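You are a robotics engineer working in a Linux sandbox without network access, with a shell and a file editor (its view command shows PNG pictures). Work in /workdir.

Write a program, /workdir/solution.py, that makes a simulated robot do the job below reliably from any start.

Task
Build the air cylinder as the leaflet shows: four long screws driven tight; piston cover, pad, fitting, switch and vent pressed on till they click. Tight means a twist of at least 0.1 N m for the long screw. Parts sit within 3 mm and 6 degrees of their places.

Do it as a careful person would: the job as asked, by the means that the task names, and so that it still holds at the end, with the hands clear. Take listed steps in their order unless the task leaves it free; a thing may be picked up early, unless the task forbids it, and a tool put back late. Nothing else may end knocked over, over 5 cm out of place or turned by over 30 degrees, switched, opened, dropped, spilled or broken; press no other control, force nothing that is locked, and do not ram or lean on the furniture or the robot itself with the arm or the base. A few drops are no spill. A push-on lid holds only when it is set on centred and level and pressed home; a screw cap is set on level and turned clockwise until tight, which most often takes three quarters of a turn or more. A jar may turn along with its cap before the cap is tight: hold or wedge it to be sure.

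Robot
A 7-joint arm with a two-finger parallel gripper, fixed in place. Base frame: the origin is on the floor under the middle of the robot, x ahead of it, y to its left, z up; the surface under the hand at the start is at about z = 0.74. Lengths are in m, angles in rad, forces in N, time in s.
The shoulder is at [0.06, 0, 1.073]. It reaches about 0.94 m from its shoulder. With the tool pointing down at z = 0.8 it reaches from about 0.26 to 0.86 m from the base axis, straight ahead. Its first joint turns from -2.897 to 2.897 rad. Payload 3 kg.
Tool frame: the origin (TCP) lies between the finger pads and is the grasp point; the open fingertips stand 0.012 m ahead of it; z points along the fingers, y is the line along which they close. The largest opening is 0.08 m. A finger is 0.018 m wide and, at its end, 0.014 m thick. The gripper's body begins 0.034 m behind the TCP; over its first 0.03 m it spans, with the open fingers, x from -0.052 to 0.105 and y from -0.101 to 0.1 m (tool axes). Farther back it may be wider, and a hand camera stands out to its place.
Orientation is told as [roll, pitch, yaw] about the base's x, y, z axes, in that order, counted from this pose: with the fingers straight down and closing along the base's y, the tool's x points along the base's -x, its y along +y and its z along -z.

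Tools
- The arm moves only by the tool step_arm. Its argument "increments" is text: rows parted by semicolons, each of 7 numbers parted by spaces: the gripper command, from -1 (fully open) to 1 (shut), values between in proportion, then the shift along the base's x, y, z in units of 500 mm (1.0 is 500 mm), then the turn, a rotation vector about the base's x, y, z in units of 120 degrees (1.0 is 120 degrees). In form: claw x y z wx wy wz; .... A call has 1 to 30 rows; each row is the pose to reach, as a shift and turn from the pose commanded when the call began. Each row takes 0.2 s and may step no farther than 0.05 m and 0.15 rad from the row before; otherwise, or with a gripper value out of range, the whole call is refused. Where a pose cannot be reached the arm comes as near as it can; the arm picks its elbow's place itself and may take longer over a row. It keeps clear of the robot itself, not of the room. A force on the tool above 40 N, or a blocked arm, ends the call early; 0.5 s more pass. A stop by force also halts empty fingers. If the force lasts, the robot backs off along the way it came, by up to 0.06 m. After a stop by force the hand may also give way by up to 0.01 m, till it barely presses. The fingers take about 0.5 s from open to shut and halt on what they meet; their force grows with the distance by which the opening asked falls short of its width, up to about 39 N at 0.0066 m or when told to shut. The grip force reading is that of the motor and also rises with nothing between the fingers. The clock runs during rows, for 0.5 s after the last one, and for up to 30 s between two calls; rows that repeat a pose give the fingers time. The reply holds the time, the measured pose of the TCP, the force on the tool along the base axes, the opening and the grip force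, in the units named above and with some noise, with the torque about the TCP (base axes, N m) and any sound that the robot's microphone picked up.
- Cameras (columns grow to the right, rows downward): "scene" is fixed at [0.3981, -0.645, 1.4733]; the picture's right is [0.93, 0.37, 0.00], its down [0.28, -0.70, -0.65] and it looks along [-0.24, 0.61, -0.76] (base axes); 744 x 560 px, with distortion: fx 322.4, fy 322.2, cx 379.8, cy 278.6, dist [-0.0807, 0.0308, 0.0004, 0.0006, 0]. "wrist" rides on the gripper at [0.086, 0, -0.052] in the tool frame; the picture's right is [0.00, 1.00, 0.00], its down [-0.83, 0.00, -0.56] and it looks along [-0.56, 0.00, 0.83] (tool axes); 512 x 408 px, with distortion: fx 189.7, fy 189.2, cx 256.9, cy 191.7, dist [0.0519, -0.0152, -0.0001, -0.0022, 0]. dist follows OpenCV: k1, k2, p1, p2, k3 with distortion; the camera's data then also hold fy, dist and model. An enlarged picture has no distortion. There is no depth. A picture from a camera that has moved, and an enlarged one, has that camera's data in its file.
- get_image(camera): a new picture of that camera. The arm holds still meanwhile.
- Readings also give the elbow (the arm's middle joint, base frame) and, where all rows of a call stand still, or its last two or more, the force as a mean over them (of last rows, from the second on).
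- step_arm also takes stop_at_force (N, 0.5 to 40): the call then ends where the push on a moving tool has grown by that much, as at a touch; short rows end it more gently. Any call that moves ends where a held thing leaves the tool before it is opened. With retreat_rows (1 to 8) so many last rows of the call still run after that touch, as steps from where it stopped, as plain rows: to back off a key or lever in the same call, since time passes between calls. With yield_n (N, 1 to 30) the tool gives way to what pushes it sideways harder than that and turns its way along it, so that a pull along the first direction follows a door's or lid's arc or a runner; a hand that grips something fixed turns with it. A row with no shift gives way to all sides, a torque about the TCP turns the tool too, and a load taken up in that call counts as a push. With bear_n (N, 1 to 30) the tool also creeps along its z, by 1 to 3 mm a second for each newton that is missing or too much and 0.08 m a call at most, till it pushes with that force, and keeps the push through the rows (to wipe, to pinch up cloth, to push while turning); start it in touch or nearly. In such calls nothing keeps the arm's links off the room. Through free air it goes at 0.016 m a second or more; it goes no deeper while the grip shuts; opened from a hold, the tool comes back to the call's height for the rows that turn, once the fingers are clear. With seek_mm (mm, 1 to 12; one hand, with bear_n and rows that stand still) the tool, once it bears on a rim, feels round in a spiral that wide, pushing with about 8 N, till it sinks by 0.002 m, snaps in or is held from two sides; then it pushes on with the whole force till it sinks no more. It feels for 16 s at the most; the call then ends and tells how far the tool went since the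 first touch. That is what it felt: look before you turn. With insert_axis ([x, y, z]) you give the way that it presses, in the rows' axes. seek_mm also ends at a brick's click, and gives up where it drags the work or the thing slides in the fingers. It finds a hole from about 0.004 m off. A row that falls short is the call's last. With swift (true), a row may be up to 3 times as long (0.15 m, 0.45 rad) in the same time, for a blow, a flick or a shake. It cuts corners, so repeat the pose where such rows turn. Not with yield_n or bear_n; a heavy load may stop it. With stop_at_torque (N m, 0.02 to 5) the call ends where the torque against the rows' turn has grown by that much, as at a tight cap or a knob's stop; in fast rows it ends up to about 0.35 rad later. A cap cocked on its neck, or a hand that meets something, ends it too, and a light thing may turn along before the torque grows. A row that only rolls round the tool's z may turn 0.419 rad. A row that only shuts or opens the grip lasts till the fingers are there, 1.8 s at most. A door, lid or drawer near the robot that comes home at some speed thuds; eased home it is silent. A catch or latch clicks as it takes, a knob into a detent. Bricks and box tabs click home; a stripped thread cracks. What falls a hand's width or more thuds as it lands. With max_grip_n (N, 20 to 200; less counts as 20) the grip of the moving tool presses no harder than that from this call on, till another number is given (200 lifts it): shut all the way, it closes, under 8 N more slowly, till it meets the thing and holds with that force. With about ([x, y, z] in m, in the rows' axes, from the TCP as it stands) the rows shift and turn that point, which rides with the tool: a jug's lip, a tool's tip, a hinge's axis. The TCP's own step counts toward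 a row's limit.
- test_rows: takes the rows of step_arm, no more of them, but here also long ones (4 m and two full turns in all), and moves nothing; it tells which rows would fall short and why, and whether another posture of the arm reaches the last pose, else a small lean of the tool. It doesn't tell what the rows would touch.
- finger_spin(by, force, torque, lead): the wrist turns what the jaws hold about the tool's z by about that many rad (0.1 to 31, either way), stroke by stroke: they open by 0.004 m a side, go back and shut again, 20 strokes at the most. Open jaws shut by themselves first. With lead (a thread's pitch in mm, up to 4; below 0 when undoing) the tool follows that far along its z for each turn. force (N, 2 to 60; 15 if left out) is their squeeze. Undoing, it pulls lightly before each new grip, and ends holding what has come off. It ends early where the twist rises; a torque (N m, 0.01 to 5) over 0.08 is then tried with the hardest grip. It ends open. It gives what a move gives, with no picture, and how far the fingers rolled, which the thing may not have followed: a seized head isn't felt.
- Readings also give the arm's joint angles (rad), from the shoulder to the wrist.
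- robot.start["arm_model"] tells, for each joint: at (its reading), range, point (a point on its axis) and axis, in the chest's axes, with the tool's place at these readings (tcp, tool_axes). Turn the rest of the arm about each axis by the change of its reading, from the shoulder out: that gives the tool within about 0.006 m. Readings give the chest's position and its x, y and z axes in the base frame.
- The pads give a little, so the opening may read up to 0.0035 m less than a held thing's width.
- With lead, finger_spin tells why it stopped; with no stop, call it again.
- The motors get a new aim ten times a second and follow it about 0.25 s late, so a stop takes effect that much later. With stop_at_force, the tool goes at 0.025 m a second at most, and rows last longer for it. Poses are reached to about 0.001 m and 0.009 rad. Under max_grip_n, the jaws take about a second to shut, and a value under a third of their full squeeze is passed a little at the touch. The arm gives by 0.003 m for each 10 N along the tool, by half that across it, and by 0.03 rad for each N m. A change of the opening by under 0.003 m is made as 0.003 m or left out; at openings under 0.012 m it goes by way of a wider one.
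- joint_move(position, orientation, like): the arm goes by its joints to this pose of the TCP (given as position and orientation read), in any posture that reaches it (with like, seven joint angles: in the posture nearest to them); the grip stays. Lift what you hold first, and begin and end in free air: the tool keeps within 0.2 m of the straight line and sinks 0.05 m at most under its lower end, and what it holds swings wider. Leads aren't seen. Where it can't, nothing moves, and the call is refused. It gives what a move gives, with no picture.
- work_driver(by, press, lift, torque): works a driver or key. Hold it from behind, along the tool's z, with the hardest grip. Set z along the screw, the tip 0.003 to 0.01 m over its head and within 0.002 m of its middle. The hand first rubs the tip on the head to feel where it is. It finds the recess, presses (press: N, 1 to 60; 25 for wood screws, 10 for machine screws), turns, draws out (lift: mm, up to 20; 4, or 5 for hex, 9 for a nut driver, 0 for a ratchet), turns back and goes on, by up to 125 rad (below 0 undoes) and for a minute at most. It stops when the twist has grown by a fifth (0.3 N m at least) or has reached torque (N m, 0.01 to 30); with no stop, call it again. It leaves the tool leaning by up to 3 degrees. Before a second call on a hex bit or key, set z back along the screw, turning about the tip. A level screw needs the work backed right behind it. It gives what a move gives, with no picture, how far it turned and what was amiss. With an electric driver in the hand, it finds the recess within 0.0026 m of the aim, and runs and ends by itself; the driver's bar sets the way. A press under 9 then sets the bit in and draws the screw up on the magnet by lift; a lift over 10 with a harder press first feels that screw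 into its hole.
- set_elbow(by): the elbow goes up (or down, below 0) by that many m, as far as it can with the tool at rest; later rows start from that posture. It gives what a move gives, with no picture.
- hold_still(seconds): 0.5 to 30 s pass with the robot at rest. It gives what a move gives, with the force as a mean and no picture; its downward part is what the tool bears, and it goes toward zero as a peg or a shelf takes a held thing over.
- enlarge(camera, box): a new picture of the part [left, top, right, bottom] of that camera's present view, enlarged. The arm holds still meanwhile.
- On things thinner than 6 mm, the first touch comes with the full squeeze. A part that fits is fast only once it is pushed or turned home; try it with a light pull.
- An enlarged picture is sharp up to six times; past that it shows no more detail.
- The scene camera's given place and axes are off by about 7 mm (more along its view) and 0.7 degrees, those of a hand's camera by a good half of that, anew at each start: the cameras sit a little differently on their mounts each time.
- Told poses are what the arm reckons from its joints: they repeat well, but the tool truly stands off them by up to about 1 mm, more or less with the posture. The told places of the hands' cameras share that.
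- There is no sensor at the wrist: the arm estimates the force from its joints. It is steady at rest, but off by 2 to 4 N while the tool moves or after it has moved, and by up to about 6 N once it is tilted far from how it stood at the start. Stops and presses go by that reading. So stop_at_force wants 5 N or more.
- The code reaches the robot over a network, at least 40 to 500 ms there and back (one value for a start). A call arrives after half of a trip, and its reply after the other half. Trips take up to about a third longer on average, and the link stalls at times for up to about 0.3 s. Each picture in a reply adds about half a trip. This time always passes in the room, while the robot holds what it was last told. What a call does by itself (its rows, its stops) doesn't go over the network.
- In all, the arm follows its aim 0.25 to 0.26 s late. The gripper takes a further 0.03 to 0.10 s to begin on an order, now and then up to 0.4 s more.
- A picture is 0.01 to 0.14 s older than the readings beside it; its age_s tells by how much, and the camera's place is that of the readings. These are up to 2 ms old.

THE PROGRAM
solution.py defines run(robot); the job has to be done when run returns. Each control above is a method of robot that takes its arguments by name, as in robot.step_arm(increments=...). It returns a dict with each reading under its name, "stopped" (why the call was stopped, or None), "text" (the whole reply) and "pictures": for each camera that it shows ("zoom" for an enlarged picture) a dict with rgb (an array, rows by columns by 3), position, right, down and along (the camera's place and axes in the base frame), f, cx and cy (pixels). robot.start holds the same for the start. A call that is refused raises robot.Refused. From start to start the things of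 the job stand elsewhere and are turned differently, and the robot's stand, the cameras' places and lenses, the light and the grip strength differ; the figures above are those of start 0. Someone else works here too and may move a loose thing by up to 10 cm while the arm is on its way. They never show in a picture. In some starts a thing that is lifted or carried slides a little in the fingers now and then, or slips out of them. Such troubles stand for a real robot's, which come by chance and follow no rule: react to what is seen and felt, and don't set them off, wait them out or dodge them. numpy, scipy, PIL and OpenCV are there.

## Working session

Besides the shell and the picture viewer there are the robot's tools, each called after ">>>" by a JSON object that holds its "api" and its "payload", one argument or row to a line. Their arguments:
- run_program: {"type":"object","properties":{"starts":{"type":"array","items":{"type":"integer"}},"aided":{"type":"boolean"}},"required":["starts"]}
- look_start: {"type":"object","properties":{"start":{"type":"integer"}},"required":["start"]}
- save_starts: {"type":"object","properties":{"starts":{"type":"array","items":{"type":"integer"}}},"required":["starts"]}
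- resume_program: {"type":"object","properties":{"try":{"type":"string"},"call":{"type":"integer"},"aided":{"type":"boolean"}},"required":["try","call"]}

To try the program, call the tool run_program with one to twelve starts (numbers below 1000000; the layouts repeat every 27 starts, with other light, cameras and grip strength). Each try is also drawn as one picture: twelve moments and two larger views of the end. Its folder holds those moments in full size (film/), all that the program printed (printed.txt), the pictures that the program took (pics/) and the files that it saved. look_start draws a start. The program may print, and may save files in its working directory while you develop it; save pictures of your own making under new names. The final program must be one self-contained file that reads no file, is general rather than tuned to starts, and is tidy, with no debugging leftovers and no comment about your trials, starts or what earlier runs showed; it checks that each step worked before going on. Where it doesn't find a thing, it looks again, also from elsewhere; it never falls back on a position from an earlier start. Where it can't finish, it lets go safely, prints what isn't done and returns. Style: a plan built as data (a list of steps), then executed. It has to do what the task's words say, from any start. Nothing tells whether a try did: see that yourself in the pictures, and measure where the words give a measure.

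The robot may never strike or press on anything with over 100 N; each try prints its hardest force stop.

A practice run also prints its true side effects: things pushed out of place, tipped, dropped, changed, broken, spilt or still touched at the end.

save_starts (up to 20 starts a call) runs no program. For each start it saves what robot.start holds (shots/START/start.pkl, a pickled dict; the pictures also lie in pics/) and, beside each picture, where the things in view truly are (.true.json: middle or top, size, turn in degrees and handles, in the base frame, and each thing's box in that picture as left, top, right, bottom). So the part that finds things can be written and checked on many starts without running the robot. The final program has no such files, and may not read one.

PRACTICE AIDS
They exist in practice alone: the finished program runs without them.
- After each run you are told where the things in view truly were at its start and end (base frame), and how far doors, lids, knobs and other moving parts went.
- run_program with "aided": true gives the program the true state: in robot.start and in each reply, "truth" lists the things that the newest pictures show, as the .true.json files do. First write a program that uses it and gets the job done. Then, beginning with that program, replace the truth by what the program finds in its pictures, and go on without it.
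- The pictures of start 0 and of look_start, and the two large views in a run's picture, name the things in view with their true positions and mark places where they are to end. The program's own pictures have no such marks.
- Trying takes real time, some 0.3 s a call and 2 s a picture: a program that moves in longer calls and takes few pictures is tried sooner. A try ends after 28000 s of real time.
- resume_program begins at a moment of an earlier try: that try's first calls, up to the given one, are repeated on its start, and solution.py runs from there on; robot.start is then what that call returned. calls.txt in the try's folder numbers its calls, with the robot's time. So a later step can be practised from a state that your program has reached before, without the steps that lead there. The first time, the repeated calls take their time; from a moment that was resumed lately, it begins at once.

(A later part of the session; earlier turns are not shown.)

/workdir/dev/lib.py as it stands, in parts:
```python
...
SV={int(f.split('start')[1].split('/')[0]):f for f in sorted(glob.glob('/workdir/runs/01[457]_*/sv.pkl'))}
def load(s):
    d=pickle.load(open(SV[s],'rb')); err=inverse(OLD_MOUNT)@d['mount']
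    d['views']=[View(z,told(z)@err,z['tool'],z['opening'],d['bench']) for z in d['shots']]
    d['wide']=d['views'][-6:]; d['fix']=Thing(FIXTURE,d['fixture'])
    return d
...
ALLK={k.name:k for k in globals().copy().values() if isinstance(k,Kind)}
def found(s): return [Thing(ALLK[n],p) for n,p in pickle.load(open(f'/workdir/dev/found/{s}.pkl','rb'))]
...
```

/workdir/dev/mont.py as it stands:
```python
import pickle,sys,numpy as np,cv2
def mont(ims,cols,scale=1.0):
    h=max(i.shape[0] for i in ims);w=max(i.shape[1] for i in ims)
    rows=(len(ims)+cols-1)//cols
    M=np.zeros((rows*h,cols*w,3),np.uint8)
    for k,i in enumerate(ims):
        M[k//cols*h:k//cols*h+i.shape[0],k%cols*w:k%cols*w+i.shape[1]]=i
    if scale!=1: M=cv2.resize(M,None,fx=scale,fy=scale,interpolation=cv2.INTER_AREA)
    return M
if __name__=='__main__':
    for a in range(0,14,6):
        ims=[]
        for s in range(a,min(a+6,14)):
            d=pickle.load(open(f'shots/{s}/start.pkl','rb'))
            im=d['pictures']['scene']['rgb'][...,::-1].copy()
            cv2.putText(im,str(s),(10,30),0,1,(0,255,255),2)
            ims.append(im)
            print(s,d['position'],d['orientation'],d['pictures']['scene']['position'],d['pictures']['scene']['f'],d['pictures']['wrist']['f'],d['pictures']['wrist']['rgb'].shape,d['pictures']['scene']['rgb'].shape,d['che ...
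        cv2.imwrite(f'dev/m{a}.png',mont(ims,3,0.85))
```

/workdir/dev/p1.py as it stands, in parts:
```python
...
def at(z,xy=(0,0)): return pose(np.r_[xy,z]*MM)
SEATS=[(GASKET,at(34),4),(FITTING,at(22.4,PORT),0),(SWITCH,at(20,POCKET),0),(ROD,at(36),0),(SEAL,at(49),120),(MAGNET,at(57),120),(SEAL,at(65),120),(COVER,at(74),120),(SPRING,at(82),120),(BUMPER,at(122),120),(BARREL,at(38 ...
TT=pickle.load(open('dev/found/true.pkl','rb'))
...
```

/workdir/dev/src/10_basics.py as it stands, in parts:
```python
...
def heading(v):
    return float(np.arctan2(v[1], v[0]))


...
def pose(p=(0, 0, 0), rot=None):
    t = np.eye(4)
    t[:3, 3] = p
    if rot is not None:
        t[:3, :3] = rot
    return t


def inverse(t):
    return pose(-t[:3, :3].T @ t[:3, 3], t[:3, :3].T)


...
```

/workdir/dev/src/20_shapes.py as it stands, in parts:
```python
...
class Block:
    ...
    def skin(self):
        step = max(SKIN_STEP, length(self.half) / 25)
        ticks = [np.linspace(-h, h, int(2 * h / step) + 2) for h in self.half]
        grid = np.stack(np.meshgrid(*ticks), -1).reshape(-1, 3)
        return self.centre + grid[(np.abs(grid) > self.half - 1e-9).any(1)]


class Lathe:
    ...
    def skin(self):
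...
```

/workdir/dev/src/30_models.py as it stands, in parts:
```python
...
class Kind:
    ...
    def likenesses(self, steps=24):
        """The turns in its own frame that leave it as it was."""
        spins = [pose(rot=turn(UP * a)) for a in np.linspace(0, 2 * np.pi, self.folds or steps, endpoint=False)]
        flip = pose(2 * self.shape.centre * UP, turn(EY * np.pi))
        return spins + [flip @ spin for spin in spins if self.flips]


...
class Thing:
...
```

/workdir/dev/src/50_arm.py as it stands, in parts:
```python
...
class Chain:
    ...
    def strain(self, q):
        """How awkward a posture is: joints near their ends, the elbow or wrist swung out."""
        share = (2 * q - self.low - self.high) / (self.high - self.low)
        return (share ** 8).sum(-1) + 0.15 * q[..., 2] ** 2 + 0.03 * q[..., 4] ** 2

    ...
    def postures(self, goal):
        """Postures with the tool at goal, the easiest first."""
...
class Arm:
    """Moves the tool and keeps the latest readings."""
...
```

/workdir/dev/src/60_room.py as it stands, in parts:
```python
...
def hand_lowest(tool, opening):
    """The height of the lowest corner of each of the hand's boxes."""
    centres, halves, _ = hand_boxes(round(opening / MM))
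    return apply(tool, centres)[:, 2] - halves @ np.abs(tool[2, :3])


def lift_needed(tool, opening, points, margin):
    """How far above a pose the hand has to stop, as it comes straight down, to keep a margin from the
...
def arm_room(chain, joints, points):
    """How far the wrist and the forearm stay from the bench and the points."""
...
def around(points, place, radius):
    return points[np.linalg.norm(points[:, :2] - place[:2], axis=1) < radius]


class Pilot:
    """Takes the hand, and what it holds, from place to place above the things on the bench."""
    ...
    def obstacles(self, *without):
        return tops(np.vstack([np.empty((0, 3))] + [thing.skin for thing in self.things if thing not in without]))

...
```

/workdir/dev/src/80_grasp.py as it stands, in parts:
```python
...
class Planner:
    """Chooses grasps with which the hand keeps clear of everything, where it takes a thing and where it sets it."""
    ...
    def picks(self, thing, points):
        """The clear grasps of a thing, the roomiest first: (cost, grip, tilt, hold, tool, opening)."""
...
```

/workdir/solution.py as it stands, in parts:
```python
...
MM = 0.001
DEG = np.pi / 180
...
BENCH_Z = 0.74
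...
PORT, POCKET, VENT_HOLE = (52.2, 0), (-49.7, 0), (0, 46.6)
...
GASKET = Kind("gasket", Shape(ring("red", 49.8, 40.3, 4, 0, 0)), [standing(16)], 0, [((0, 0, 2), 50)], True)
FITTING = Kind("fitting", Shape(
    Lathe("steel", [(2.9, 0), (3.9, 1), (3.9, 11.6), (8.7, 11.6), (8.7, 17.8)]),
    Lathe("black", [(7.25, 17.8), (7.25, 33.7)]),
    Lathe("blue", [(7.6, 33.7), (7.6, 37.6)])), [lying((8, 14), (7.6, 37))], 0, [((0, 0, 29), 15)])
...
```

```bash
cd /workdir; cat dev/src/70_survey.py dev/src/80_grasp.py; cat dev/p1.py dev/lib.py
```

```text
# ---------------------------------------------------------------- surveying the bench

class Surveyor:
    """Keeps the list of things on the bench in step with what the camera shows."""

    def __init__(self, pilot, camera):
        self.pilot, self.camera, self.things = pilot, camera, pilot.things
        self.fixture = None
        self.built = []             # the fixture and what has been put on it

    def loose(self):
        return [thing for thing in self.things if thing.kind.grips and thing not in self.built]

    def others(self, thing):
        return [other for other in self.things if other is not thing]

    def look_from(self, place, points, yaw):
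        """A view of the points from a place, or from as near to it as the arm gets."""
        chain, target = self.pilot.chain, np.mean(points, 0)
        home = flat(chain.shoulder) + 0.48 * unit(flat(place - chain.shoulder)) + UP * place[2]
        for share in np.linspace(0, 1, 6):
            tool = self.camera.facing(place + share * (home - place), target, yaw)
            postures = chain.postures(tool)
            if postures and chain.strain(postures[0]) < 1.5:
                self.pilot.travel(tool, postures[0])
                return self.camera.look(points)
        raise Trouble("the camera cannot get there")

    def find_fixture(self):
        """Looks down from above, and goes on toward the side where more of the bench shows."""
        shoulder = self.pilot.chain.shoulder
        yaw = heading(self.pilot.arm.tool[:3, 3] - shoulder)
        for stride in (0.6, 0.5, 0.4, 0.35, 0.3, 0.25):
            middle = pose(flat(shoulder) + UP * BENCH_Z, turn(UP * yaw)) @ pose([0.55, 0, 0])
            corners = apply(middle, [[x, y, 0] for x in (-0.24, 0.24) for y in (-0.36, 0.36)])
            view = self.look_from(apply(middle, [-0.02, 0, 0.52]), corners, yaw)
            sweep = Sweep([view], middle, (0.42, 0.5))
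            for score, thing in findings(FIXTURE, sweep)[:1]:
                if score > 0.3 and view.shows(thing.skin).mean() > 0.6:
                    return thing
            right, left = np.array_split(sweep.layer("bench", 0), 2)
            yaw += stride if left.sum() > right.sum() else -stride
        raise Trouble("the fixture is not to be seen")

    def overviews(self, height=0.5, depth=0.0):
        """Views of the whole bench, from a row of places above it."""
        frame = self.fixture.pose
        views, row = [], np.linspace(-0.48, 0.48, 6)
        for k, x in enumerate(row if apply(inverse(frame), self.pilot.arm.tool[:3, 3])[0] < 0 else row[::-1]):
            corners = apply(frame, [[0.85 * x + dx, y, 0] for dx in (-0.3, 0.3) for y in (-0.22, 0.36)])
            place = apply(frame, [x, depth + (0.06 if k % 2 else -0.08), height])
            views.append(self.look_from(place, corners, heading(frame[:3, 1])))
        return views

    def calibrate(self):
        """Finds the fixture and, from several sides of it, how the camera sits. Returns overviews."""
        self.fixture = self.find_fixture()
        centre, corners = self.fixture.centre, self.fixture.skin[::20]
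        out = unit(flat(centre - self.pilot.chain.shoulder))
        close = [self.look_from(centre + UP * 0.31 - out * back, corners, heading(out) + yaw)
                 for back, yaw in [(0.0, 100 * DEG), (0.16, 10 * DEG), (0.02, -80 * DEG)]]
        wide = self.overviews()
        sightings = []
        for view in close + wide:
            if view.shows(self.fixture.skin).mean() > 0.9:
                seen, support = measure(self.fixture, [view], [8 * MM, 8 * MM, 5 * MM, 0.01, 0.01, 0.02])
                sightings += [(view, seen)] if support > 0.4 else []
        if len(sightings) < 3:
            raise Trouble("the fixture is not seen well enough to calibrate the camera")
        self.fixture = self.camera.calibrate(sightings)
        for view in wide:
            view.camera = view.camera @ self.camera.error
        return wide

    def closer_views(self, spot, reach, height):
        """Two views of the bench about a spot, from its left and its right."""
        out = unit(flat(spot - self.pilot.chain.shoulder))
        frame = pose(flat(spot) + UP * BENCH_Z, turn(UP * heading(out)))
        corners = apply(frame, [[x, y, 0] for x in (-reach, reach) for y in (-reach, reach)])
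        return [self.look_from(apply(frame, [0, side * 0.25 * height, height]), corners, heading(out))
                for side in (-1, 1)]

    def pick_out(self, kinds, views, middle, reach):
        """Adds the things of the listed kinds that the views show, with a closer look where
        they leave doubt. Returns the kinds that are still missing."""
        missing = list(kinds)

        def add(found):
            for thing in found:
                missing.remove(thing.kind)
                self.things.append(thing)
                self.things.extend(contents(thing, views) if thing.kind in FURNITURE else [])

        add(identify(missing, views, middle, reach, self.things, 0.32))
        for spot in Sweep(views, middle, reach, self.things).spots(missing, 3 + len(missing)) if missing else []:
            add(identify(missing, self.closer_views(spot, 0.13, 0.34), pose(spot), (0.17, 0.17), self.things, 0.22))
            if not missing:
                break
        return missing

    def search_bench(self, kinds, views=None):
        """Searches the whole bench, from new places each time. Returns the kinds that are still missing."""
        for height, depth in [(0.5, 0.0), (0.44, 0.14), (0.44, -0.08)]:
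            if kinds:
                views = views or self.overviews(height, depth)
                kinds = self.pick_out(kinds, views, self.fixture.pose @ pose([0, 0.05, 0]), (0.72, 0.36))
                views = None
        return kinds

    def search_near(self, kinds, spot):
        """Searches about a spot, and then everywhere. Returns the kinds that are still missing."""
        spot = flat(spot) + UP * BENCH_Z
        return self.search_bench(self.pick_out(kinds, self.closer_views(spot, 0.2, 0.42), pose(spot), (0.25, 0.25)))

    def survey(self):
        views = self.calibrate()
        self.things.append(self.fixture)
        self.built.append(self.fixture)
        missing = self.search_bench(list(FURNITURE), views)
        if missing:
            raise Trouble(f"the {missing[0].name} is not to be seen")
        self.search_bench(LOOSE, views)

    def look_around(self, spot):
        """Looks down on a spot and brings the loose things there up to date. Returns the view,
        or None if things had been moved."""
        out = unit(flat(spot - self.pilot.chain.shoulder))
        corners = [flat(spot) + [x, y, BENCH_Z] for x in (-0.12, 0.12) for y in (-0.12, 0.12)]
        view = self.look_from(flat(spot) + UP * (BENCH_Z + 0.38), corners, heading(out))
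        gone = []
        for thing in self.loose():
            screens = self.others(thing)
            upper = thing.skin[thing.skin[:, 2] > thing.centre[2]]
            if view.shows(upper, in_line(screens, thing, view)).mean() > 0.7:
                score, seen = verified(thing, [view], [2 * MM, 2 * MM, 0.3 * MM, 0.01, 0.01, 0.03], screens)
                if score < 0.14:
                    gone.append(thing)
                elif length(seen.centre - thing.centre) > 2 * MM:
                    thing.pose = seen.pose
        for thing in gone:
            self.things.remove(thing)
        if gone:
            self.search_near([thing.kind for thing in gone], gone[0].centre)
        return None if gone else view

    def at_hand(self, kind):
        """The loose things of a kind; they are searched for if none is known."""
        if not any(thing.kind is kind for thing in self.loose()) and self.search_bench([kind]):
            raise Trouble(f"the {kind.name} is not to be seen")
        return [thing for thing in self.loose() if thing.kind is kind]


# ---------------------------------------------------------------- planning a grasp

RELEASE_GAP = 3.5 * MM
CLEARANCES = [(14 * MM, 7 * MM, 0.0), (6 * MM, 6 * MM, 0.6), (3 * MM, 4 * MM, 1.5), (1 * MM, 3 * MM, 3.5)]


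@dataclass
class Stance:
    """A pose of the tool that the arm can take, and how much there is against it."""
    tool: np.ndarray
    joints: np.ndarray
    cost: float
    opening: float
    fall: float = 0.0           # how far above its goal the held thing has to be let go


@dataclass
class Transfer:
    """A way to take a thing and to set it down."""
    thing: Thing
    grip: Grip
    hold: np.ndarray            # the thing's pose in the tool's frame
    pick: Stance
    place: Stance

    @property
    def goal(self):
        return shifted(self.place.tool, -UP * self.place.fall) @ self.hold


def grasps(thing):
    """All ways to put the fingers round a thing from above: (grip, tilt, pose of the thing, pose of the tool).
    A round thing's pose is spun so that the hold doesn't depend on the side it is taken from."""
    upright = abs(thing.pose[2, 2]) > 0.7
    level = 0 if upright or thing.kind.folds else heading(thing.pose[2, :3])
    for grip in thing.kind.grips:
        point = apply(thing.pose, np.array(grip.point) * MM)
        for spin in np.array(grip.spins or range(0, 360, 15 if upright else 180)) * DEG + level:
            spun = thing.pose if grip.spins else thing.pose @ pose(rot=turn(UP * spin))
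            for tilt in np.arange(-180, 180, 10) * DEG:
                rot = thing.pose[:3, :3] @ tool_axes(spin, tilt)
                if rot[2, 2] < -np.cos(43 * DEG) and abs(rot[2, 1]) < 0.4:
                    tool = pose(point - 3 * MM * rot[:, 2], rot)
                    tips = tool[2, 3] + 12 * MM * rot[2, 2] - 9 * MM * abs(rot[2, 0])
                    yield grip, tilt, spun, shifted(tool, UP * (point[2] - grip.depth * MM - tips))


class Planner:
    """Chooses grasps with which the hand keeps clear of everything, where it takes a thing and where it sets it."""

    def __init__(self, pilot):
        self.pilot, self.chain = pilot, pilot.chain

    def stance(self, tool, cost, opening, points, rise, fall=0.0):
        """The stance at a pose, from which the tool can also go straight up by rise; None if there is none."""
        for joints in self.chain.postures(tool):
            room = arm_room(self.chain, joints, points)
            higher = self.chain.solve(shifted(tool, UP * rise), joints)
            if room > 12 * MM and higher is not None and np.abs(higher - joints).max() < 1.2:
                strain = max(self.chain.strain(joints), self.chain.strain(higher))
                return Stance(tool, joints, cost + 1.5 * strain + max(0.0, 2 - room / 0.02), opening, fall)
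        return None

    def best_stance(self, tools, opening, points, most_fall, rise):
        """The best stance among some poses for a hand that may stop short of them by most_fall."""
        options = []
        for tool in tools:
            near = around(points, tool[:3, 3], 0.2)
            falls = [(lift_needed(tool, opening, near, margin), cost) for margin, _, cost in CLEARANCES]
            options += sorted([(cost + fall / 0.03, fall, shifted(tool, UP * fall)) for fall, cost in falls
                               if fall <= most_fall], key=lambda option: option[0])[:1]
        best = None
        for cost, fall, tool in sorted(options, key=lambda option: option[0]):
            if best and best.cost < cost + 0.25:
                break
            stance = self.stance(tool, cost, opening, points, rise, fall)
            best = stance if stance and (not best or stance.cost < best.cost) else best
        return best

    def picks(self, thing, points):
        """The clear grasps of a thing, the roomiest first: (cost, grip, tilt, hold, tool, opening)."""
        near, own, options = around(points, thing.centre, 0.2 + thing.kind.shape.radius), tops(thing.skin), []
        for grip, tilt, spun, tool in grasps(thing):
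            spare = (grip.depth - 2) * MM
            if lift_needed(tool, grip.width * MM + 2 * CLEARANCES[-1][1], own, 0.3 * MM) > spare:
                continue
            for margin, gap, cost in CLEARANCES:
                opening = grip.width * MM + 2 * gap
                lift = max(lift_needed(tool, opening, near, margin), lift_needed(tool, opening, own, 0.3 * MM))
                if lift <= spare:
                    cost += 0.3 * thing.kind.grips.index(grip) + 2 * (1 + tool[2, 2]) + lift / 0.01
                    tool = shifted(tool, UP * lift)
                    options.append((cost, grip, tilt, inverse(tool) @ spun, tool, opening))
                    break
        return sorted(options, key=lambda option: option[0])

    def transfer(self, thing, goals, most_fall, without=()):
        """The best way to bring a thing to one of some poses, as if the things without weren't there; or None."""
        points = self.pilot.obstacles(thing, *without)
        places, best = {}, None
        for cost, grip, tilt, hold, tool, opening in self.picks(thing, points):
            key = (grip, tilt, *np.round(hold[:3, 3] / (2 * MM)), *np.round(hold[:3, 0] * bool(grip.spins)))
            if best and cost + 0.25 > best.pick.cost + best.place.cost:
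                break
            if key not in places:
                tools = [place for place in np.array(goals) @ inverse(hold) if place[2, 2] < 0.1]
                places[key] = hold, self.best_stance(tools, grip.width * MM + 2 * RELEASE_GAP, points, most_fall, 0.12)
            like, place = places[key]
            if place and (not best or cost + place.cost + 0.25 < best.pick.cost + best.place.cost):
                pick = self.stance(tool, cost, opening, points, 0.12)
                if pick and (not best or pick.cost + place.cost < best.pick.cost + best.place.cost):
                    best = Transfer(thing, grip, hold, pick, replace(place, tool=place.tool @ like @ inverse(hold)))
        return best

from lib import *
from multiprocessing import Pool
def at(z,xy=(0,0)): return pose(np.r_[xy,z]*MM)
SEATS=[(GASKET,at(34),4),(FITTING,at(22.4,PORT),0),(SWITCH,at(20,POCKET),0),(ROD,at(36),0),(SEAL,at(49),120),(MAGNET,at(57),120),(SEAL,at(65),120),(COVER,at(74),120),(SPRING,at(82),120),(BUMPER,at(122),120),(BARREL,at(38),25),(CAP,at(138),4)]+[(SCREW,at(34,b),20) for b in BOLTS]+[(BUSH,at(139.5),10),(WIPER,at(160.5),10),(PAD,at(178.5),0),(VENT,at(145,VENT_HOLE),0)]
TT=pickle.load(open('dev/found/true.pkl','rb'))
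def work(s):
    d=pickle.load(open(SV[s],'rb'))
    class R: start=d['start']
    things=[t for t in found(s) if t.kind not in LOOSE and t.kind is not GASKET]+[Thing(ALLK[n],p) for n,p in TT[s]]
    F=things[0]; pl=Planner(Pilot(Arm(R()),things)); built=[F]; out=[]; t0=time.time()
    for k,seat,fall in SEATS:
        goals=[F.pose@seat@l for l in k.likenesses()]
        c=[t for t in things if t.kind is k and t not in built]
        tr=[x for x in [pl.transfer(t,goals,fall*MM) for t in c[:2]] if x]
        if tr:
            x=min(tr,key=lambda x:x.pick.cost+x.place.cost); t=x.thing
            tilt=lambda T:round(np.arctan2(T[2,0],-T[2,2])/DEG)
            if len(sys.argv)>1 or x.pick.cost>3 or x.place.cost>5.5: out.append('%s %.1f/%.1f t%d/%d f%d'%(k.name[-6:],x.pick.cost,x.place.cost,tilt(x.pick.tool),tilt(x.place.tool),x.place.fall/MM))
        else: t=c[0]; out.append('**%s NONE(%d picks)'%(k.name,len(pl.picks(t,pl.pilot.obstacles(t)))))
        t.pose=F.pose@seat; built.append(t)
    return '%d %.0fs '%(s,time.time()-t0)+'; '.join(out)
if __name__=='__main__':
    cv2.setNumThreads(1)
    with Pool(2) as p:
        for o in p.imap(work,list(map(int,sys.argv[1:])) or sorted(SV)): print(o,flush=True)
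import glob,pickle,sys,time
for f in sorted(glob.glob('/workdir/dev/src/*.py')): exec(compile(open(f).read(),f,'exec'))
from mont import mont
EYE0=pose([0.0864,0,-0.052],np.stack([EY,np.cross([-0.5615,0,0.8275],EY),[-0.5615,0,0.8275]],1))
def told(z): return pose(z['position'],Rotation.from_matrix(np.stack([z['right'],z['down'],z['along']],1)).as_matrix())
def draw(s,x,scale=1,col=(0,0,255),im=None,count=25):
    if im is None: im=cv2.resize(s.view.rgb[...,::-1],None,fx=scale,fy=scale,interpolation=cv2.INTER_CUBIC)
    px,n,m=s.edges(x,count)
    for p in (px+0.5)*scale-0.5: 
        q=tuple(np.round(p).astype(int)); 
        if 0<=q[0]<im.shape[1] and 0<=q[1]<im.shape[0]: im[q[1],q[0]]=col
    return im
def line_res(sights,x,width=1.5):
    """per line mean residual solved as radial / z offsets (mm)"""
    shape=sights[0].shape; keep=shape.lines; sol=shape.solids
    for k,l in enumerate(keep):
        A=[];b=[];w=[]
        for s in sights:
            t=s.place(x); eye=inverse(t)[:3,3]
            if len(l)==2: P=np.linspace(l[0],l[1],42)[1:-1]; W=np.tile(unit(l[1]-l[0]),(40,1))
            else: P=l[:-1]; W=unit(np.roll(P,-1,0)-np.roll(P,1,0))
            ok=~shape.hides(P,eye)&s.view.within(s.view.project(apply(t,P)),5)
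            for sh,wh in s.screens: ok&=~sh.hides(apply(inverse(wh)@t,P),inverse(wh)[:3,3])
            P=P[ok];W=W[ok]
            if len(P)<3: continue
            pr=lambda Q:s.view.project(apply(t,Q))
            px=pr(P); n=unit(pr(P+W*1e-4)-px)[:,::-1]*[1,-1]
            o,wt=nearest_edges(s.view,px,n,width)
            D=[EX,EY,UP]+([np.cross(W,UP)] if len(l)>2 else [])
            A.append(np.stack([((pr(P+d*1e-5)-px)*n).sum(1)*100 for d in D],1)); b.append(o); w.append(wt)
        if not A: continue
        A=np.vstack(A);b=np.concatenate(b);w=np.concatenate(w); st=np.zeros(A.shape[1])
        for _ in range(6):
            tr=w/(1+((b-A@st)/1.0)**2)**2; st=np.linalg.solve((A.T*tr)@A+np.eye(len(st))*2,(A.T*tr)@b)
        desc=f'line {np.round(l[0]/MM,1)}->{np.round(l[1]/MM,1)}' if len(l)==2 else f'circ c{np.round(l[:-1].mean(0)/MM,1)} r{length(l[0]-l[:-1].mean(0))/MM:.2f}'
        print(desc,'n',len(b),'sup %.2f'%tr.mean(),'d',np.round(st,2))
np.set_printoptions(suppress=True,linewidth=200,precision=4)
def fit_dims(build,dims,items,widths=(4,3,2,1.5,1.2,1,1),prior=3.0,verbose=True,fixed=()):
    """items: list of (view, place(y)->pose in camera, screens); y shared unknown vector with spread"""
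    (items,spread)=items; names=[n for n in dims if n not in fixed]; dims=dict(dims); d0=dict(dims); spread=np.array(spread,float); y=np.zeros(len(spread))
    def mk(dd):
        global SKIN_STEP
        SKIN_STEP=0.03
        try: return build(**dd)
        finally: SKIN_STEP=0.004
    def pts(shape,eye,counts=None,step=0.0006):
        L=shape.lines+[l for so in shape.solids for l in so.outline(eye)]; P=[];W=[];C=[]
        if counts is not None and len(counts)!=len(L): return None
        for k,l in enumerate(L):
            run=np.r_[0,np.cumsum(np.linalg.norm(np.diff(l,axis=0),axis=1))]+1e-12*np.arange(len(l))
            c=counts[k] if counts else max(2,min(80,round(run[-1]/step))); at=(np.arange(c)+.5)/c*run[-1]
            P.append(np.stack([np.interp(at,run,l[:,j]) for j in range(3)],1)); W.append(unit(np.diff(l,axis=0))[np.clip(np.searchsorted(run,at)-1,0,len(l)-2)]); C.append(c)
        return np.vstack(P),np.vstack(W),C
    for width in widths:
        shape=mk(dims); alts=[mk({**dims,n:dims[n]+0.01}) for n in names]
        A=[];b=[];w=[]
        for v,place,screens in items:
            t=place(y); eye=inverse(t)[:3,3]; P,W,C=pts(shape,eye)
            ok=~shape.hides(P,eye)&v.within(v.project(apply(t,P)),5)
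            for sh,wh in screens: ok&=~sh.hides(apply(inverse(wh)@t,P),inverse(wh)[:3,3])
            if ok.sum()<3: continue
            px=v.project(apply(t,P[ok])); n=unit(v.project(apply(t,P[ok]+W[ok]*1e-4))-px)[:,::-1]*[1,-1]
            o,wt=nearest_edges(v,px,n,width)
            cols=[]
            for a in alts:
                q=pts(a,eye,C); cols.append(((v.project(apply(t,q[0][ok]))-px)*n).sum(1)/0.01*prior if q else 0*o)
            cols+=[((v.project(apply(place(y+1e-5*e),P[ok]))-px)*n).sum(1)/1e-5*s for e,s in zip(np.eye(len(y)),spread)]
            A.append(np.stack(cols,1));b.append(o);w.append(wt)
        A=np.vstack(A);b=np.concatenate(b);w=np.concatenate(w); st=np.zeros(A.shape[1])
        cur=np.r_[[(dims[n]-d0[n])/prior for n in names],y/spread]
        for _ in range(4):
            tr=w/(1+((b-A@st)/width)**2)**2; Hm=(A.T*tr*.1)@A+np.eye(len(st)); st=np.linalg.solve(Hm,(A.T*tr*.1)@b-cur)
        for k,n in enumerate(names): dims[n]+=st[k]*prior
        y=y+st[len(names):]*spread
    sd=np.sqrt(np.diag(np.linalg.inv(Hm)))
    if verbose: print('sup %.2f'%tr.mean(),' '.join(f'{n}={dims[n]:.2f}({sd[k]*prior:.2f})' for k,n in enumerate(names)),'| y',np.round(y[:12]*1000,2))
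    shape=build(**dims)
    return dims,y,[Sighting(v,shape,lambda x,p=place:p(y),sc) for v,place,sc in items]
def show(S,cols=3,scale=1.0,f='dev/show.png'):
    cv2.imwrite('/workdir/'+f,mont([draw(s,np.zeros(1),scale,count=60) for s in S],cols))
KN={'piston rod':ROD,'piston seal':SEAL,'magnet ring':MAGNET,'return spring':SPRING,'bumper ring':BUMPER,'barrel gasket':GASKET,'cylinder barrel':BARREL,'front cap':CAP,'rod bush':BUSH,'piston cover':COVER,'stopper pad':PAD,'air fitting':FITTING,'vent filter':VENT,'piston switch':SWITCH,'long screw':SCREW,'wiper ring':WIPER}
OLD_MOUNT=pose([0.0864,0,-0.052],Camera.AXES)
SV={int(f.split('start')[1].split('/')[0]):f for f in sorted(glob.glob('/workdir/runs/01[457]_*/sv.pkl'))}
def load(s):
    d=pickle.load(open(SV[s],'rb')); err=inverse(OLD_MOUNT)@d['mount']
    d['views']=[View(z,told(z)@err,z['tool'],z['opening'],d['bench']) for z in d['shots']]
    d['wide']=d['views'][-6:]; d['fix']=Thing(FIXTURE,d['fixture'])
    return d
def overlay(v,things,scale=1,col=(0,0,255)):
    im=cv2.resize(v.rgb[...,::-1],None,fx=scale,fy=scale,interpolation=cv2.INTER_CUBIC)
    for t in things: draw(Sighting(v,t.kind.shape,lambda x:t.pose),np.zeros(1),scale,col,im,40)
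    return im
ALLK={k.name:k for k in globals().copy().values() if isinstance(k,Kind)}
def found(s): return [Thing(ALLK[n],p) for n,p in pickle.load(open(f'/workdir/dev/found/{s}.pkl','rb'))]
def true_things(d,screens):
    out=[]
    for t in d['truth']:
        k=KN[t['name']]
        if k is SCREW or k is SWITCH: continue
        rest=k.rests[-1] if t['tilt']>45 else k.rests[0]
        c=[]
        for y in (np.arange(4)*90 if t['tilt']>45 or k is CAP else [0]):
            T=pose(rot=turn(UP*(t['yaw']+y)*DEG))@rest; T=shifted(T,t['centre']-apply(T,k.shape.centre)); th=Thing(k,T)
            th,s=measure(th,d['wide'],resting_spread(k,1.5*MM),screens); p=PaintTest(th,d['wide'],screens).scores([th.pose])[0]; th.sp=(s,p); c.append((s*p,th))
        th=max(c,key=lambda a:a[0])[1]
        if not any(o.kind is k and length(o.centre-th.centre)<.01 for o in out): out.append(th)
    return out
```

```bash
cd /workdir; export OMP_NUM_THREADS=1 OPENBLAS_NUM_THREADS=1; time python3 dev/p1.py
```

```text
0 13s pad 3.2/0.6 t40/40 f0; **vent NONE(0 picks)
1 13s **fitting NONE(8 picks)
2 13s **fitting NONE(9 picks); bush 3.5/1.7 t-20/-20 f5; **vent NONE(0 picks)multiprocessing.pool.RemoteTraceback: 
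"""
Traceback (most recent call last):
  File "/workdir/dev/p1.py", line 19, in work
    else: t=c[0]; out.append('**%s NONE(%d picks)'%(k.name,len(pl.picks(t,pl.pilot.obstacles(t)))))
            ~^^^
IndexError: list index out of range
"""

The above exception was the direct cause of the following exception:

Traceback (most recent call last):
  File "/workdir/dev/p1.py", line 25, in <module>
    for o in p.imap(work,list(map(int,sys.argv[1:])) or sorted(SV)): print(o,flush=True)
             ~~~~~~^^^^^^^^^^^^^^^^^^^^^^^^^^^^^^^^^^^^^^^^^^^^^^^^
IndexError: list index out of range

real	0m26.612s
user	0m52.333s
sys	0m0.119s
```

View /workdir/start0/pics/000_scene.png

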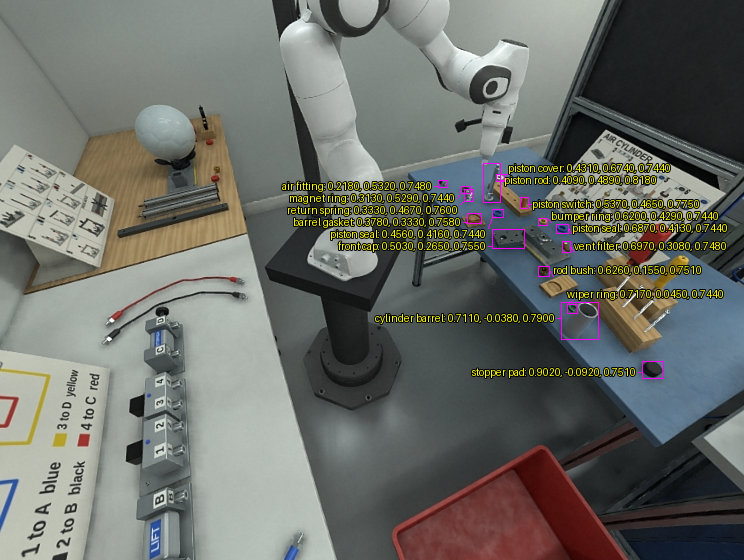

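View /workdir/dev/leaf.png

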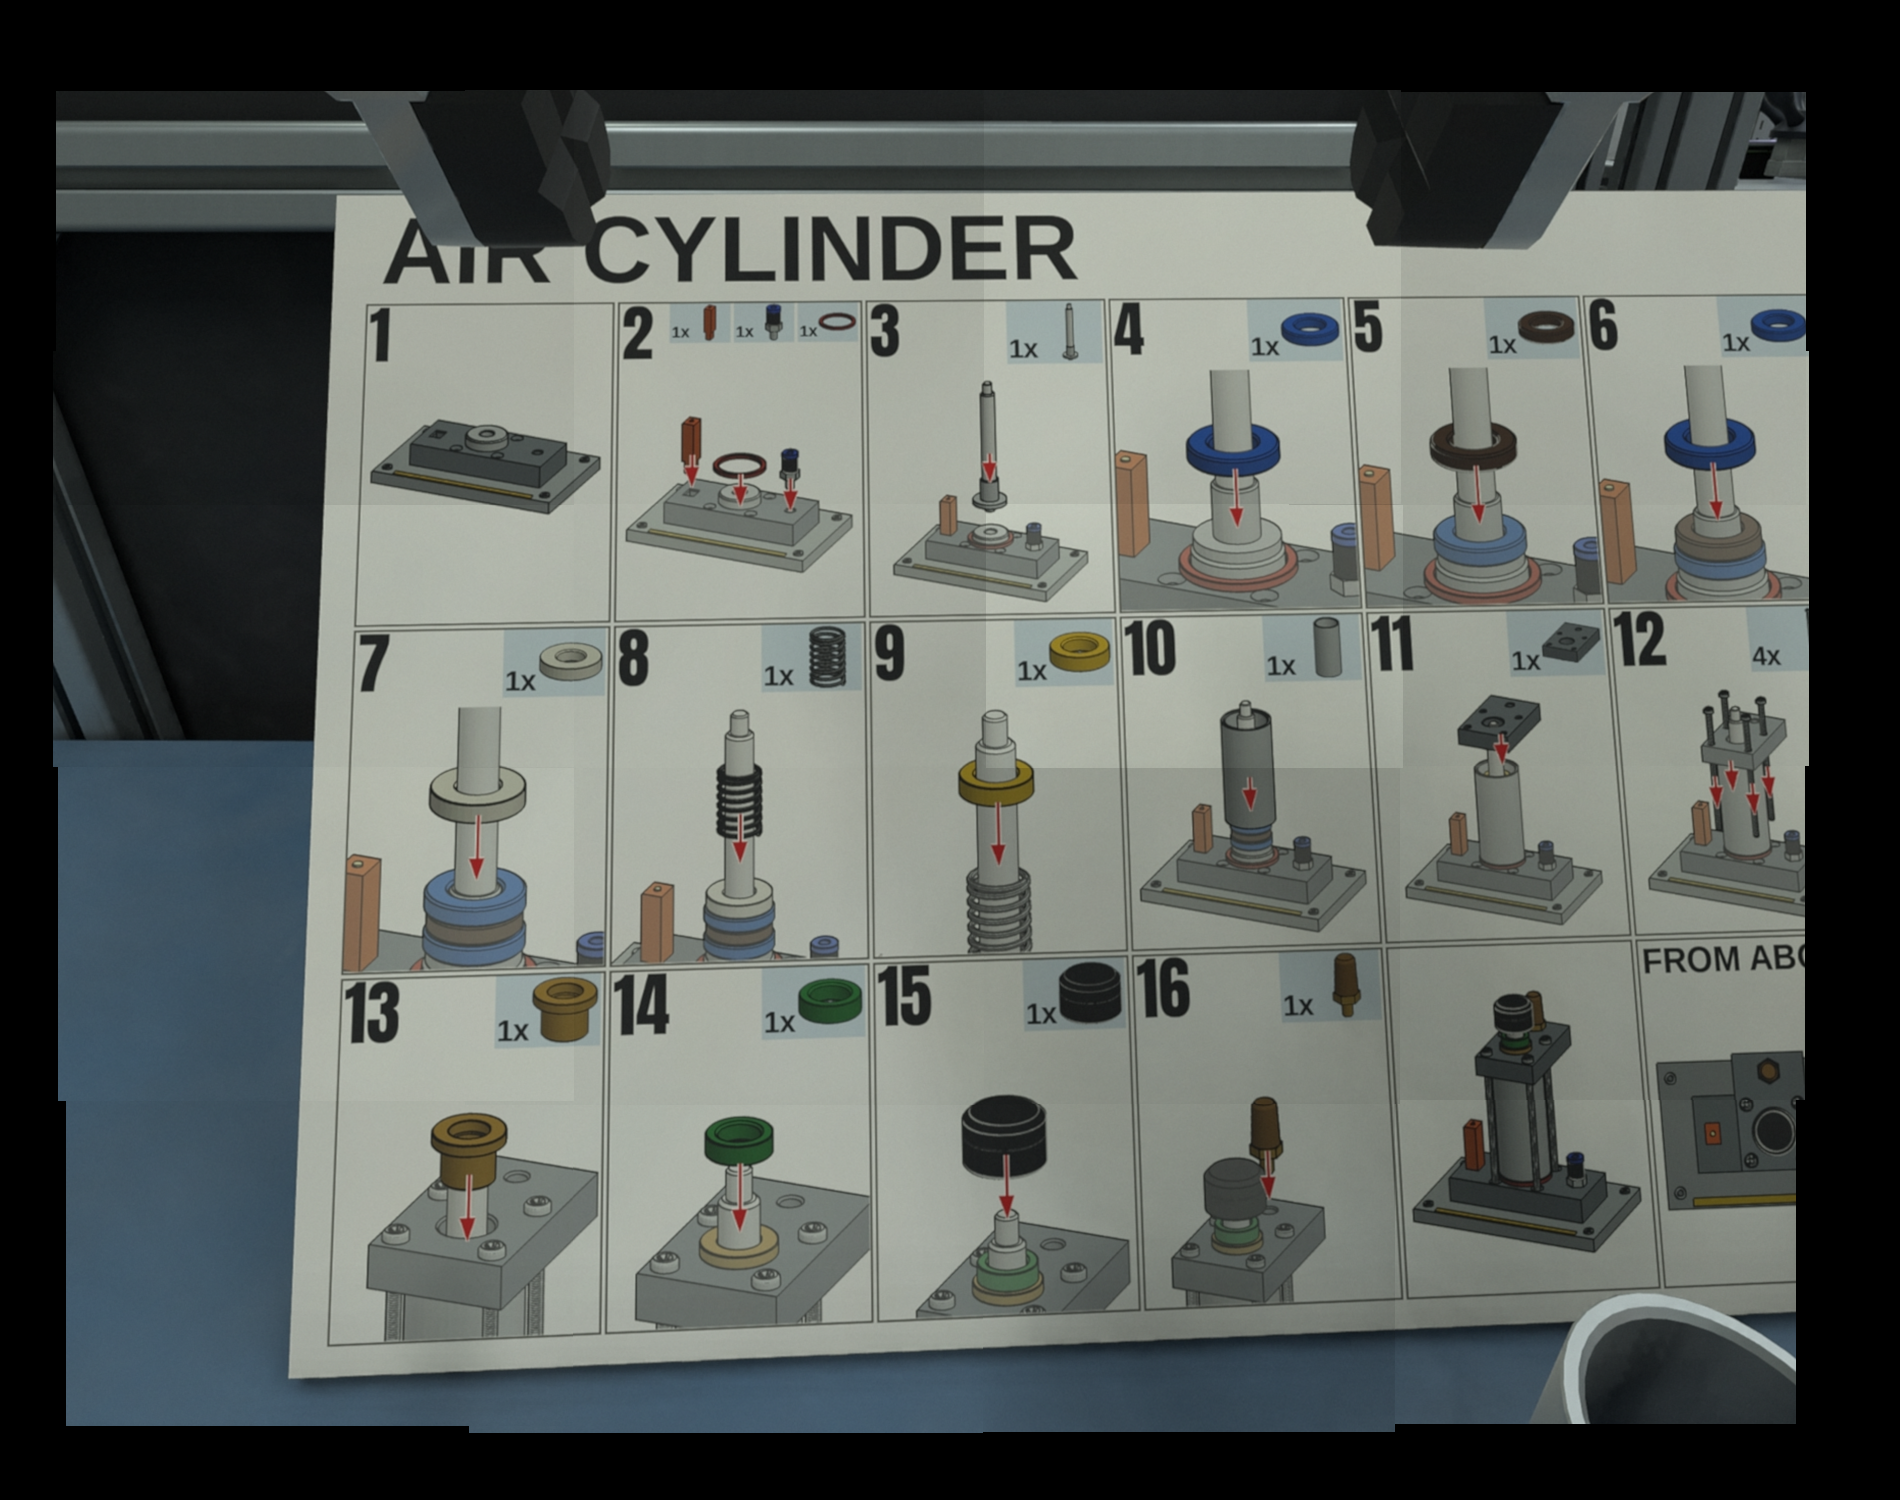

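```bash
cd /workdir; export OMP_NUM_THREADS=1 OPENBLAS_NUM_THREADS=1; sed -i 's/        tr=\[x for x in \[pl.transfer/        if not c: out.append("(no "+k.name+")"); continue\n        tr=[x for x in [pl.transfer/' dev/p1.py; time python3 dev/p1.py
```

```text
0 14s pad 3.2/0.6 t40/40 f0; **vent NONE(0 picks)
1 13s **fitting NONE(8 picks)
2 14s **fitting NONE(9 picks); bush 3.5/1.7 t-20/-20 f5; **vent NONE(0 picks)
3 11s **fitting NONE(14 picks); **rod NONE(0 picks); **front cap NONE(0 picks); **bush NONE(53 picks); (no wiper); **vent NONE(0 picks)
4 16s **fitting NONE(11 picks); **seal NONE(0 picks); wiper 4.8/0.9 t30/30 f5
5 16s **fitting NONE(11 picks); **pad NONE(54 picks)
6 14s **fitting NONE(0 picks)
7 15s **front cap NONE(0 picks); **vent NONE(0 picks)
8 15s **fitting NONE(12 picks)
9 15s **fitting NONE(8 picks); **seal NONE(0 picks); nt cap 3.1/1.7 t42/40 f0
10 15s **fitting NONE(8 picks); **pad NONE(75 picks)
11 14s **fitting NONE(14 picks); nt cap 4.4/0.0 t37/30 f0; **vent NONE(0 picks)
12 13s **fitting NONE(12 picks); seal 4.7/3.0 t40/40 f88; **vent NONE(4 picks)
13 16s itting 5.2/4.3 t-21/70 f0
14 16s **fitting NONE(9 picks)
17 15s itting 4.1/4.7 t-21/70 f0; pad 4.0/0.0 t10/10 f0; **vent NONE(0 picks)
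20 14s vent 5.0/3.0 t42/-50 f0
22 17s **fitting NONE(0 picks); magnet 3.3/3.3 t30/30 f98; pad 6.3/0.0 t40/40 f0; **vent NONE(0 picks)
24 14s **fitting NONE(0 picks); **front cap NONE(0 picks)
26 15s **rod NONE(0 picks)
real	2m29.279s
user	4m47.605s
sys	0m0.350s
```

```bash
cd /workdir; export OMP_NUM_THREADS=1 OPENBLAS_NUM_THREADS=1; cat > dev/p2.py <<'EOF'
from lib import *
from p1 import SEATS,TT,at
def setup(s):
    d=pickle.load(open(SV[s],'rb'))
    class R: start=d['start']
    things=[t for t in found(s) if t.kind not in LOOSE and t.kind is not GASKET]+[Thing(ALLK[n],p) for n,p in TT[s]]
    return things,Planner(Pilot(Arm(R()),things))
tilt=lambda T:round(np.arctan2(T[2,0],-T[2,2])/DEG)
if __name__=='__main__':
  for s in map(int,sys.argv[1:]):
    things,pl=setup(s); F=things[0]
    t=[t for t in things if t.kind is FITTING][0]
    pts=pl.pilot.obstacles(t)
    pk=pl.picks(t,pts)
    print(s,[(round(p[0],1),tilt(p[4]),round(p[2]/DEG)) for p in pk])
    for cost,grip,tl,hold,tool,op in pk:
        if tilt(tool)<-5:
            for l in FITTING.likenesses():
                T=F.pose@at(22.4,PORT)@l@inverse(hold)
                if T[2,2]>0.1: continue
                near=around(pts,T[:3,3],0.2)
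                blk=[o.kind.name for o in things if o is not t and lift_needed(T,0.022,o.skin,1*MM)>max(0,lift_needed(T,0.022,o.skin[:1]*0,1*MM))]
                ps=pl.chain.postures(T)
                print('  pick',tilt(tool),'place',tilt(T),'az',round(heading(F.pose[:3,:3].T@T[:3,2])/DEG),'z %.0f'%((T[2,3]-BENCH_Z)/MM),'low',np.round((hand_lowest(T,.022)[6:]-BENCH_Z)/MM),'lift %.1f'%(lift_needed(T,0.022,near,1*MM)/MM),blk,[(round(pl.chain.strain(q),1),round(arm_room(pl.chain,q,pts)/MM)) for q in ps])
EOF
python3 dev/p2.py 1
```

```text
1 [(np.float64(0.8), -11, 80), (np.float64(0.8), 11, -80), (np.float64(1.0), -21, 70), (np.float64(1.0), 21, -70), (np.float64(1.3), -1, 90), (np.float64(1.4), 31, -60), (np.float64(2.4), 41, -50), (np.float64(4.1), 9, 100)]
  pick -11 place 80 az 180 z 52 low [ 36.  33.  33.   6.  85. 127.  26.  38.] lift 116.1 ['screw rack', 'long screw', 'long screw', 'long screw', 'barrel'] [(np.float64(0.1), -20)]
  pick -11 place 80 az -165 z 52 low [ 36.  33.  33.   6.  85. 127.  26.  38.] lift 120.6 ['screw rack', 'long screw', 'long screw', 'long screw', 'barrel'] [(np.float64(0.1), -36)]
  pick -11 place 80 az -150 z 52 low [ 36.  33.  33.   6.  85. 127.  26.  38.] lift 120.6 ['fixture', 'screw rack', 'long screw', 'long screw', 'barrel'] [(np.float64(0.1), -43)]
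  pick -11 place 80 az -135 z 52 low [ 36.  33.  33.   6.  85. 127.  26.  38.] lift 109.8 ['fixture', 'screw rack', 'long screw', 'long screw', 'long screw', 'barrel'] []
  pick -11 place 80 az -120 z 52 low [ 36.  33.  33.   6.  85. 127.  26.  38.] lift 112.3 ['fixture', 'screw rack', 'long screw', 'long screw', 'barrel'] []
  pick -11 place 80 az -105 z 52 low [ 36.  33.  33.   6.  85. 127.  26.  38.] lift 111.9 ['fixture', 'screw rack', 'long screw', 'barrel'] []
  pick -11 place 80 az -90 z 52 low [ 36.  33.  33.   6.  85. 127.  26.  38.] lift 111.1 ['fixture', 'screw rack', 'long screw', 'barrel'] []
  pick -11 place 80 az -75 z 52 low [ 36.  33.  33.   6.  85. 127.  26.  38.] lift 70.1 ['fixture', 'screw rack', 'barrel'] []
  pick -11 place 80 az -60 z 52 low [ 35.  33.  33.   6.  84. 127.  26.  38.] lift 70.9 ['fixture', 'barrel'] []
  pick -11 place 80 az -45 z 52 low [ 35.  33.  33.   6.  84. 127.  26.  38.] lift 70.5 ['fixture', 'barrel'] []
  pick -11 place 80 az -30 z 52 low [ 35.  33.  33.   6.  84. 127.  26.  38.] lift 41.4 ['fixture', 'barrel'] [(np.float64(0.9), 17)]
  pick -11 place 80 az -15 z 52 low [ 35.  33.  33.   6.  84. 127.  26.  38.] lift 41.8 ['fixture'] [(np.float64(0.1), -1)]
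  pick -11 place 80 az 0 z 52 low [ 36.  33.  33.   6.  84. 127.  26.  38.] lift 41.8 ['fixture'] [(np.float64(0.1), 19)]
  pick -11 place 80 az 15 z 52 low [ 36.  33.  33.   6.  84. 127.  26.  38.] lift 41.8 ['fixture'] [(np.float64(0.1), 16), (np.float64(0.1), 16)]
  pick -11 place 80 az 30 z 52 low [ 36.  33.  33.   6.  84. 127.  26.  38.] lift 41.4 ['fixture', 'front cap'] [(np.float64(0.1), 25)]
  pick -11 place 80 az 45 z 52 low [ 36.  33.  33.   6.  84. 127.  26.  38.] lift 31.5 ['fixture', 'front cap'] [(np.float64(0.1), 28), (np.float64(0.3), 28)]
  pick -11 place 80 az 60 z 52 low [ 36.  33.  33.   6.  84. 127.  26.  38.] lift 15.9 ['fixture', 'front cap'] [(np.float64(0.3), 24)]
  pick -11 place 80 az 75 z 52 low [ 35.  33.  33.   6.  84. 127.  26.  38.] lift 15.7 ['fixture', 'front cap'] [(np.float64(0.6), 21)]
  pick -11 place 80 az 90 z 52 low [ 35.  33.  33.   6.  84. 127.  26.  38.] lift 9.9 ['fixture', 'front cap'] [(np.float64(1.2), 30), (np.float64(1.6), 13)]
  pick -11 place 80 az 105 z 52 low [ 35.  33.  33.   6.  84. 127.  26.  38.] lift 9.9 ['fixture'] [(np.float64(0.9), 31), (np.float64(1.9), 31)]
  pick -11 place 80 az 120 z 52 low [ 35.  33.  33.   6.  84. 127.  26.  38.] lift 26.4 ['fixture', 'screw rack'] [(np.float64(0.5), 29)]
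  pick -11 place 80 az 135 z 52 low [ 36.  33.  33.   6.  85. 127.  26.  38.] lift 111.0 ['fixture', 'screw rack', 'long screw'] [(np.float64(0.2), 27), (np.float64(2.2), -59)]
  pick -11 place 80 az 150 z 52 low [ 36.  33.  33.   6.  85. 127.  26.  38.] lift 112.3 ['fixture', 'cap holder', 'screw rack', 'long screw', 'long screw'] [(np.float64(0.1), 27)]
  pick -11 place 80 az 165 z 52 low [ 36.  33.  33.   6.  85. 127.  26.  38.] lift 112.7 ['cap holder', 'screw rack', 'long screw', 'long screw', 'long screw'] [(np.float64(0.1), 21)]
  pick -21 place 70 az 180 z 53 low [ 43.  44.  47.  15.  93. 131.  46.  57.] lift 94.4 ['screw rack', 'long screw', 'long screw', 'long screw', 'barrel'] [(np.float64(0.0), -12)]
  pick -21 place 70 az -165 z 53 low [ 43.  44.  47.  15.  93. 131.  46.  57.] lift 92.8 ['screw rack', 'long screw', 'long screw', 'long screw', 'barrel'] [(np.float64(0.0), -42)]
  pick -21 place 70 az -150 z 53 low [ 43.  44.  47.  15.  93. 131.  46.  57.] lift 94.0 ['screw rack', 'long screw', 'long screw', 'barrel'] [(np.float64(0.1), -25)]
  pick -21 place 70 az -135 z 53 low [ 43.  44.  47.  15.  93. 131.  46.  57.] lift 94.1 ['fixture', 'screw rack', 'long screw', 'long screw', 'long screw', 'barrel'] [(np.float64(0.2), -17)]
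  pick -21 place 70 az -120 z 53 low [ 43.  44.  47.  15.  93. 131.  46.  57.] lift 99.3 ['fixture', 'screw rack', 'long screw', 'long screw', 'barrel'] []
  pick -21 place 70 az -105 z 53 low [ 43.  44.  47.  15.  93. 131.  46.  57.] lift 102.4 ['fixture', 'screw rack', 'long screw', 'barrel'] []
  pick -21 place 70 az -90 z 53 low [ 43.  44.  47.  15.  93. 131.  46.  57.] lift 104.1 ['screw rack', 'long screw', 'barrel'] []
  pick -21 place 70 az -75 z 53 low [ 43.  44.  47.  15.  93. 131.  46.  57.] lift 57.3 ['fixture', 'screw rack', 'barrel'] []
  pick -21 place 70 az -60 z 53 low [ 43.  43.  47.  15.  93. 131.  46.  57.] lift 60.9 ['fixture', 'barrel'] []
  pick -21 place 70 az -45 z 53 low [ 43.  43.  47.  15.  93. 131.  46.  57.] lift 61.1 ['fixture', 'barrel'] []
  pick -21 place 70 az -30 z 53 low [ 43.  43.  47.  15.  93. 131.  46.  57.] lift 33.7 ['fixture', 'barrel'] [(np.float64(0.1), 60)]
  pick -21 place 70 az -15 z 53 low [ 43.  43.  47.  15.  93. 131.  46.  57.] lift 33.5 ['fixture'] [(np.float64(0.0), 37)]
  pick -21 place 70 az 0 z 53 low [ 43.  43.  47.  15.  93. 131.  46.  57.] lift 33.6 ['fixture'] [(np.float64(0.0), 50)]
  pick -21 place 70 az 15 z 53 low [ 43.  44.  47.  15.  93. 131.  46.  57.] lift 33.5 ['fixture'] [(np.float64(0.1), 70), (np.float64(0.1), 70)]
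  pick -21 place 70 az 30 z 53 low [ 43.  44.  47.  15.  93. 131.  46.  57.] lift 33.7 ['fixture'] [(np.float64(0.1), 71), (np.float64(0.2), 71)]
  pick -21 place 70 az 45 z 53 low [ 43.  44.  47.  15.  93. 131.  46.  57.] lift 23.5 ['fixture', 'front cap'] [(np.float64(0.1), 70)]
  pick -21 place 70 az 60 z 53 low [ 43.  43.  47.  15.  93. 131.  46.  57.] lift 5.7 ['fixture', 'front cap'] [(np.float64(0.3), 54)]
  pick -21 place 70 az 75 z 53 low [ 43.  43.  47.  15.  93. 131.  46.  57.] lift 5.3 ['fixture', 'front cap'] [(np.float64(0.7), 51)]
  pick -21 place 70 az 90 z 53 low [ 43.  43.  47.  15.  93. 131.  46.  57.] lift 0.0 [] []
  pick -21 place 70 az 105 z 53 low [ 43.  43.  47.  15.  93. 131.  46.  57.] lift 1.7 ['fixture'] []
  pick -21 place 70 az 120 z 53 low [ 43.  43.  47.  15.  93. 131.  46.  57.] lift 14.4 ['fixture', 'screw rack'] [(np.float64(0.5), 72)]
  pick -21 place 70 az 135 z 53 low [ 43.  44.  47.  15.  93. 131.  46.  57.] lift 104.2 ['fixture', 'screw rack', 'long screw'] [(np.float64(0.2), 72), (np.float64(1.6), -33)]
  pick -21 place 70 az 150 z 53 low [ 43.  44.  47.  15.  93. 131.  46.  57.] lift 103.4 ['screw rack', 'long screw', 'long screw'] [(np.float64(0.1), 63)]
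  pick -21 place 70 az 165 z 53 low [ 43.  44.  47.  15.  93. 131.  46.  57.] lift 99.9 ['screw rack', 'long screw', 'long screw', 'long screw'] [(np.float64(0.1), 40)]
```

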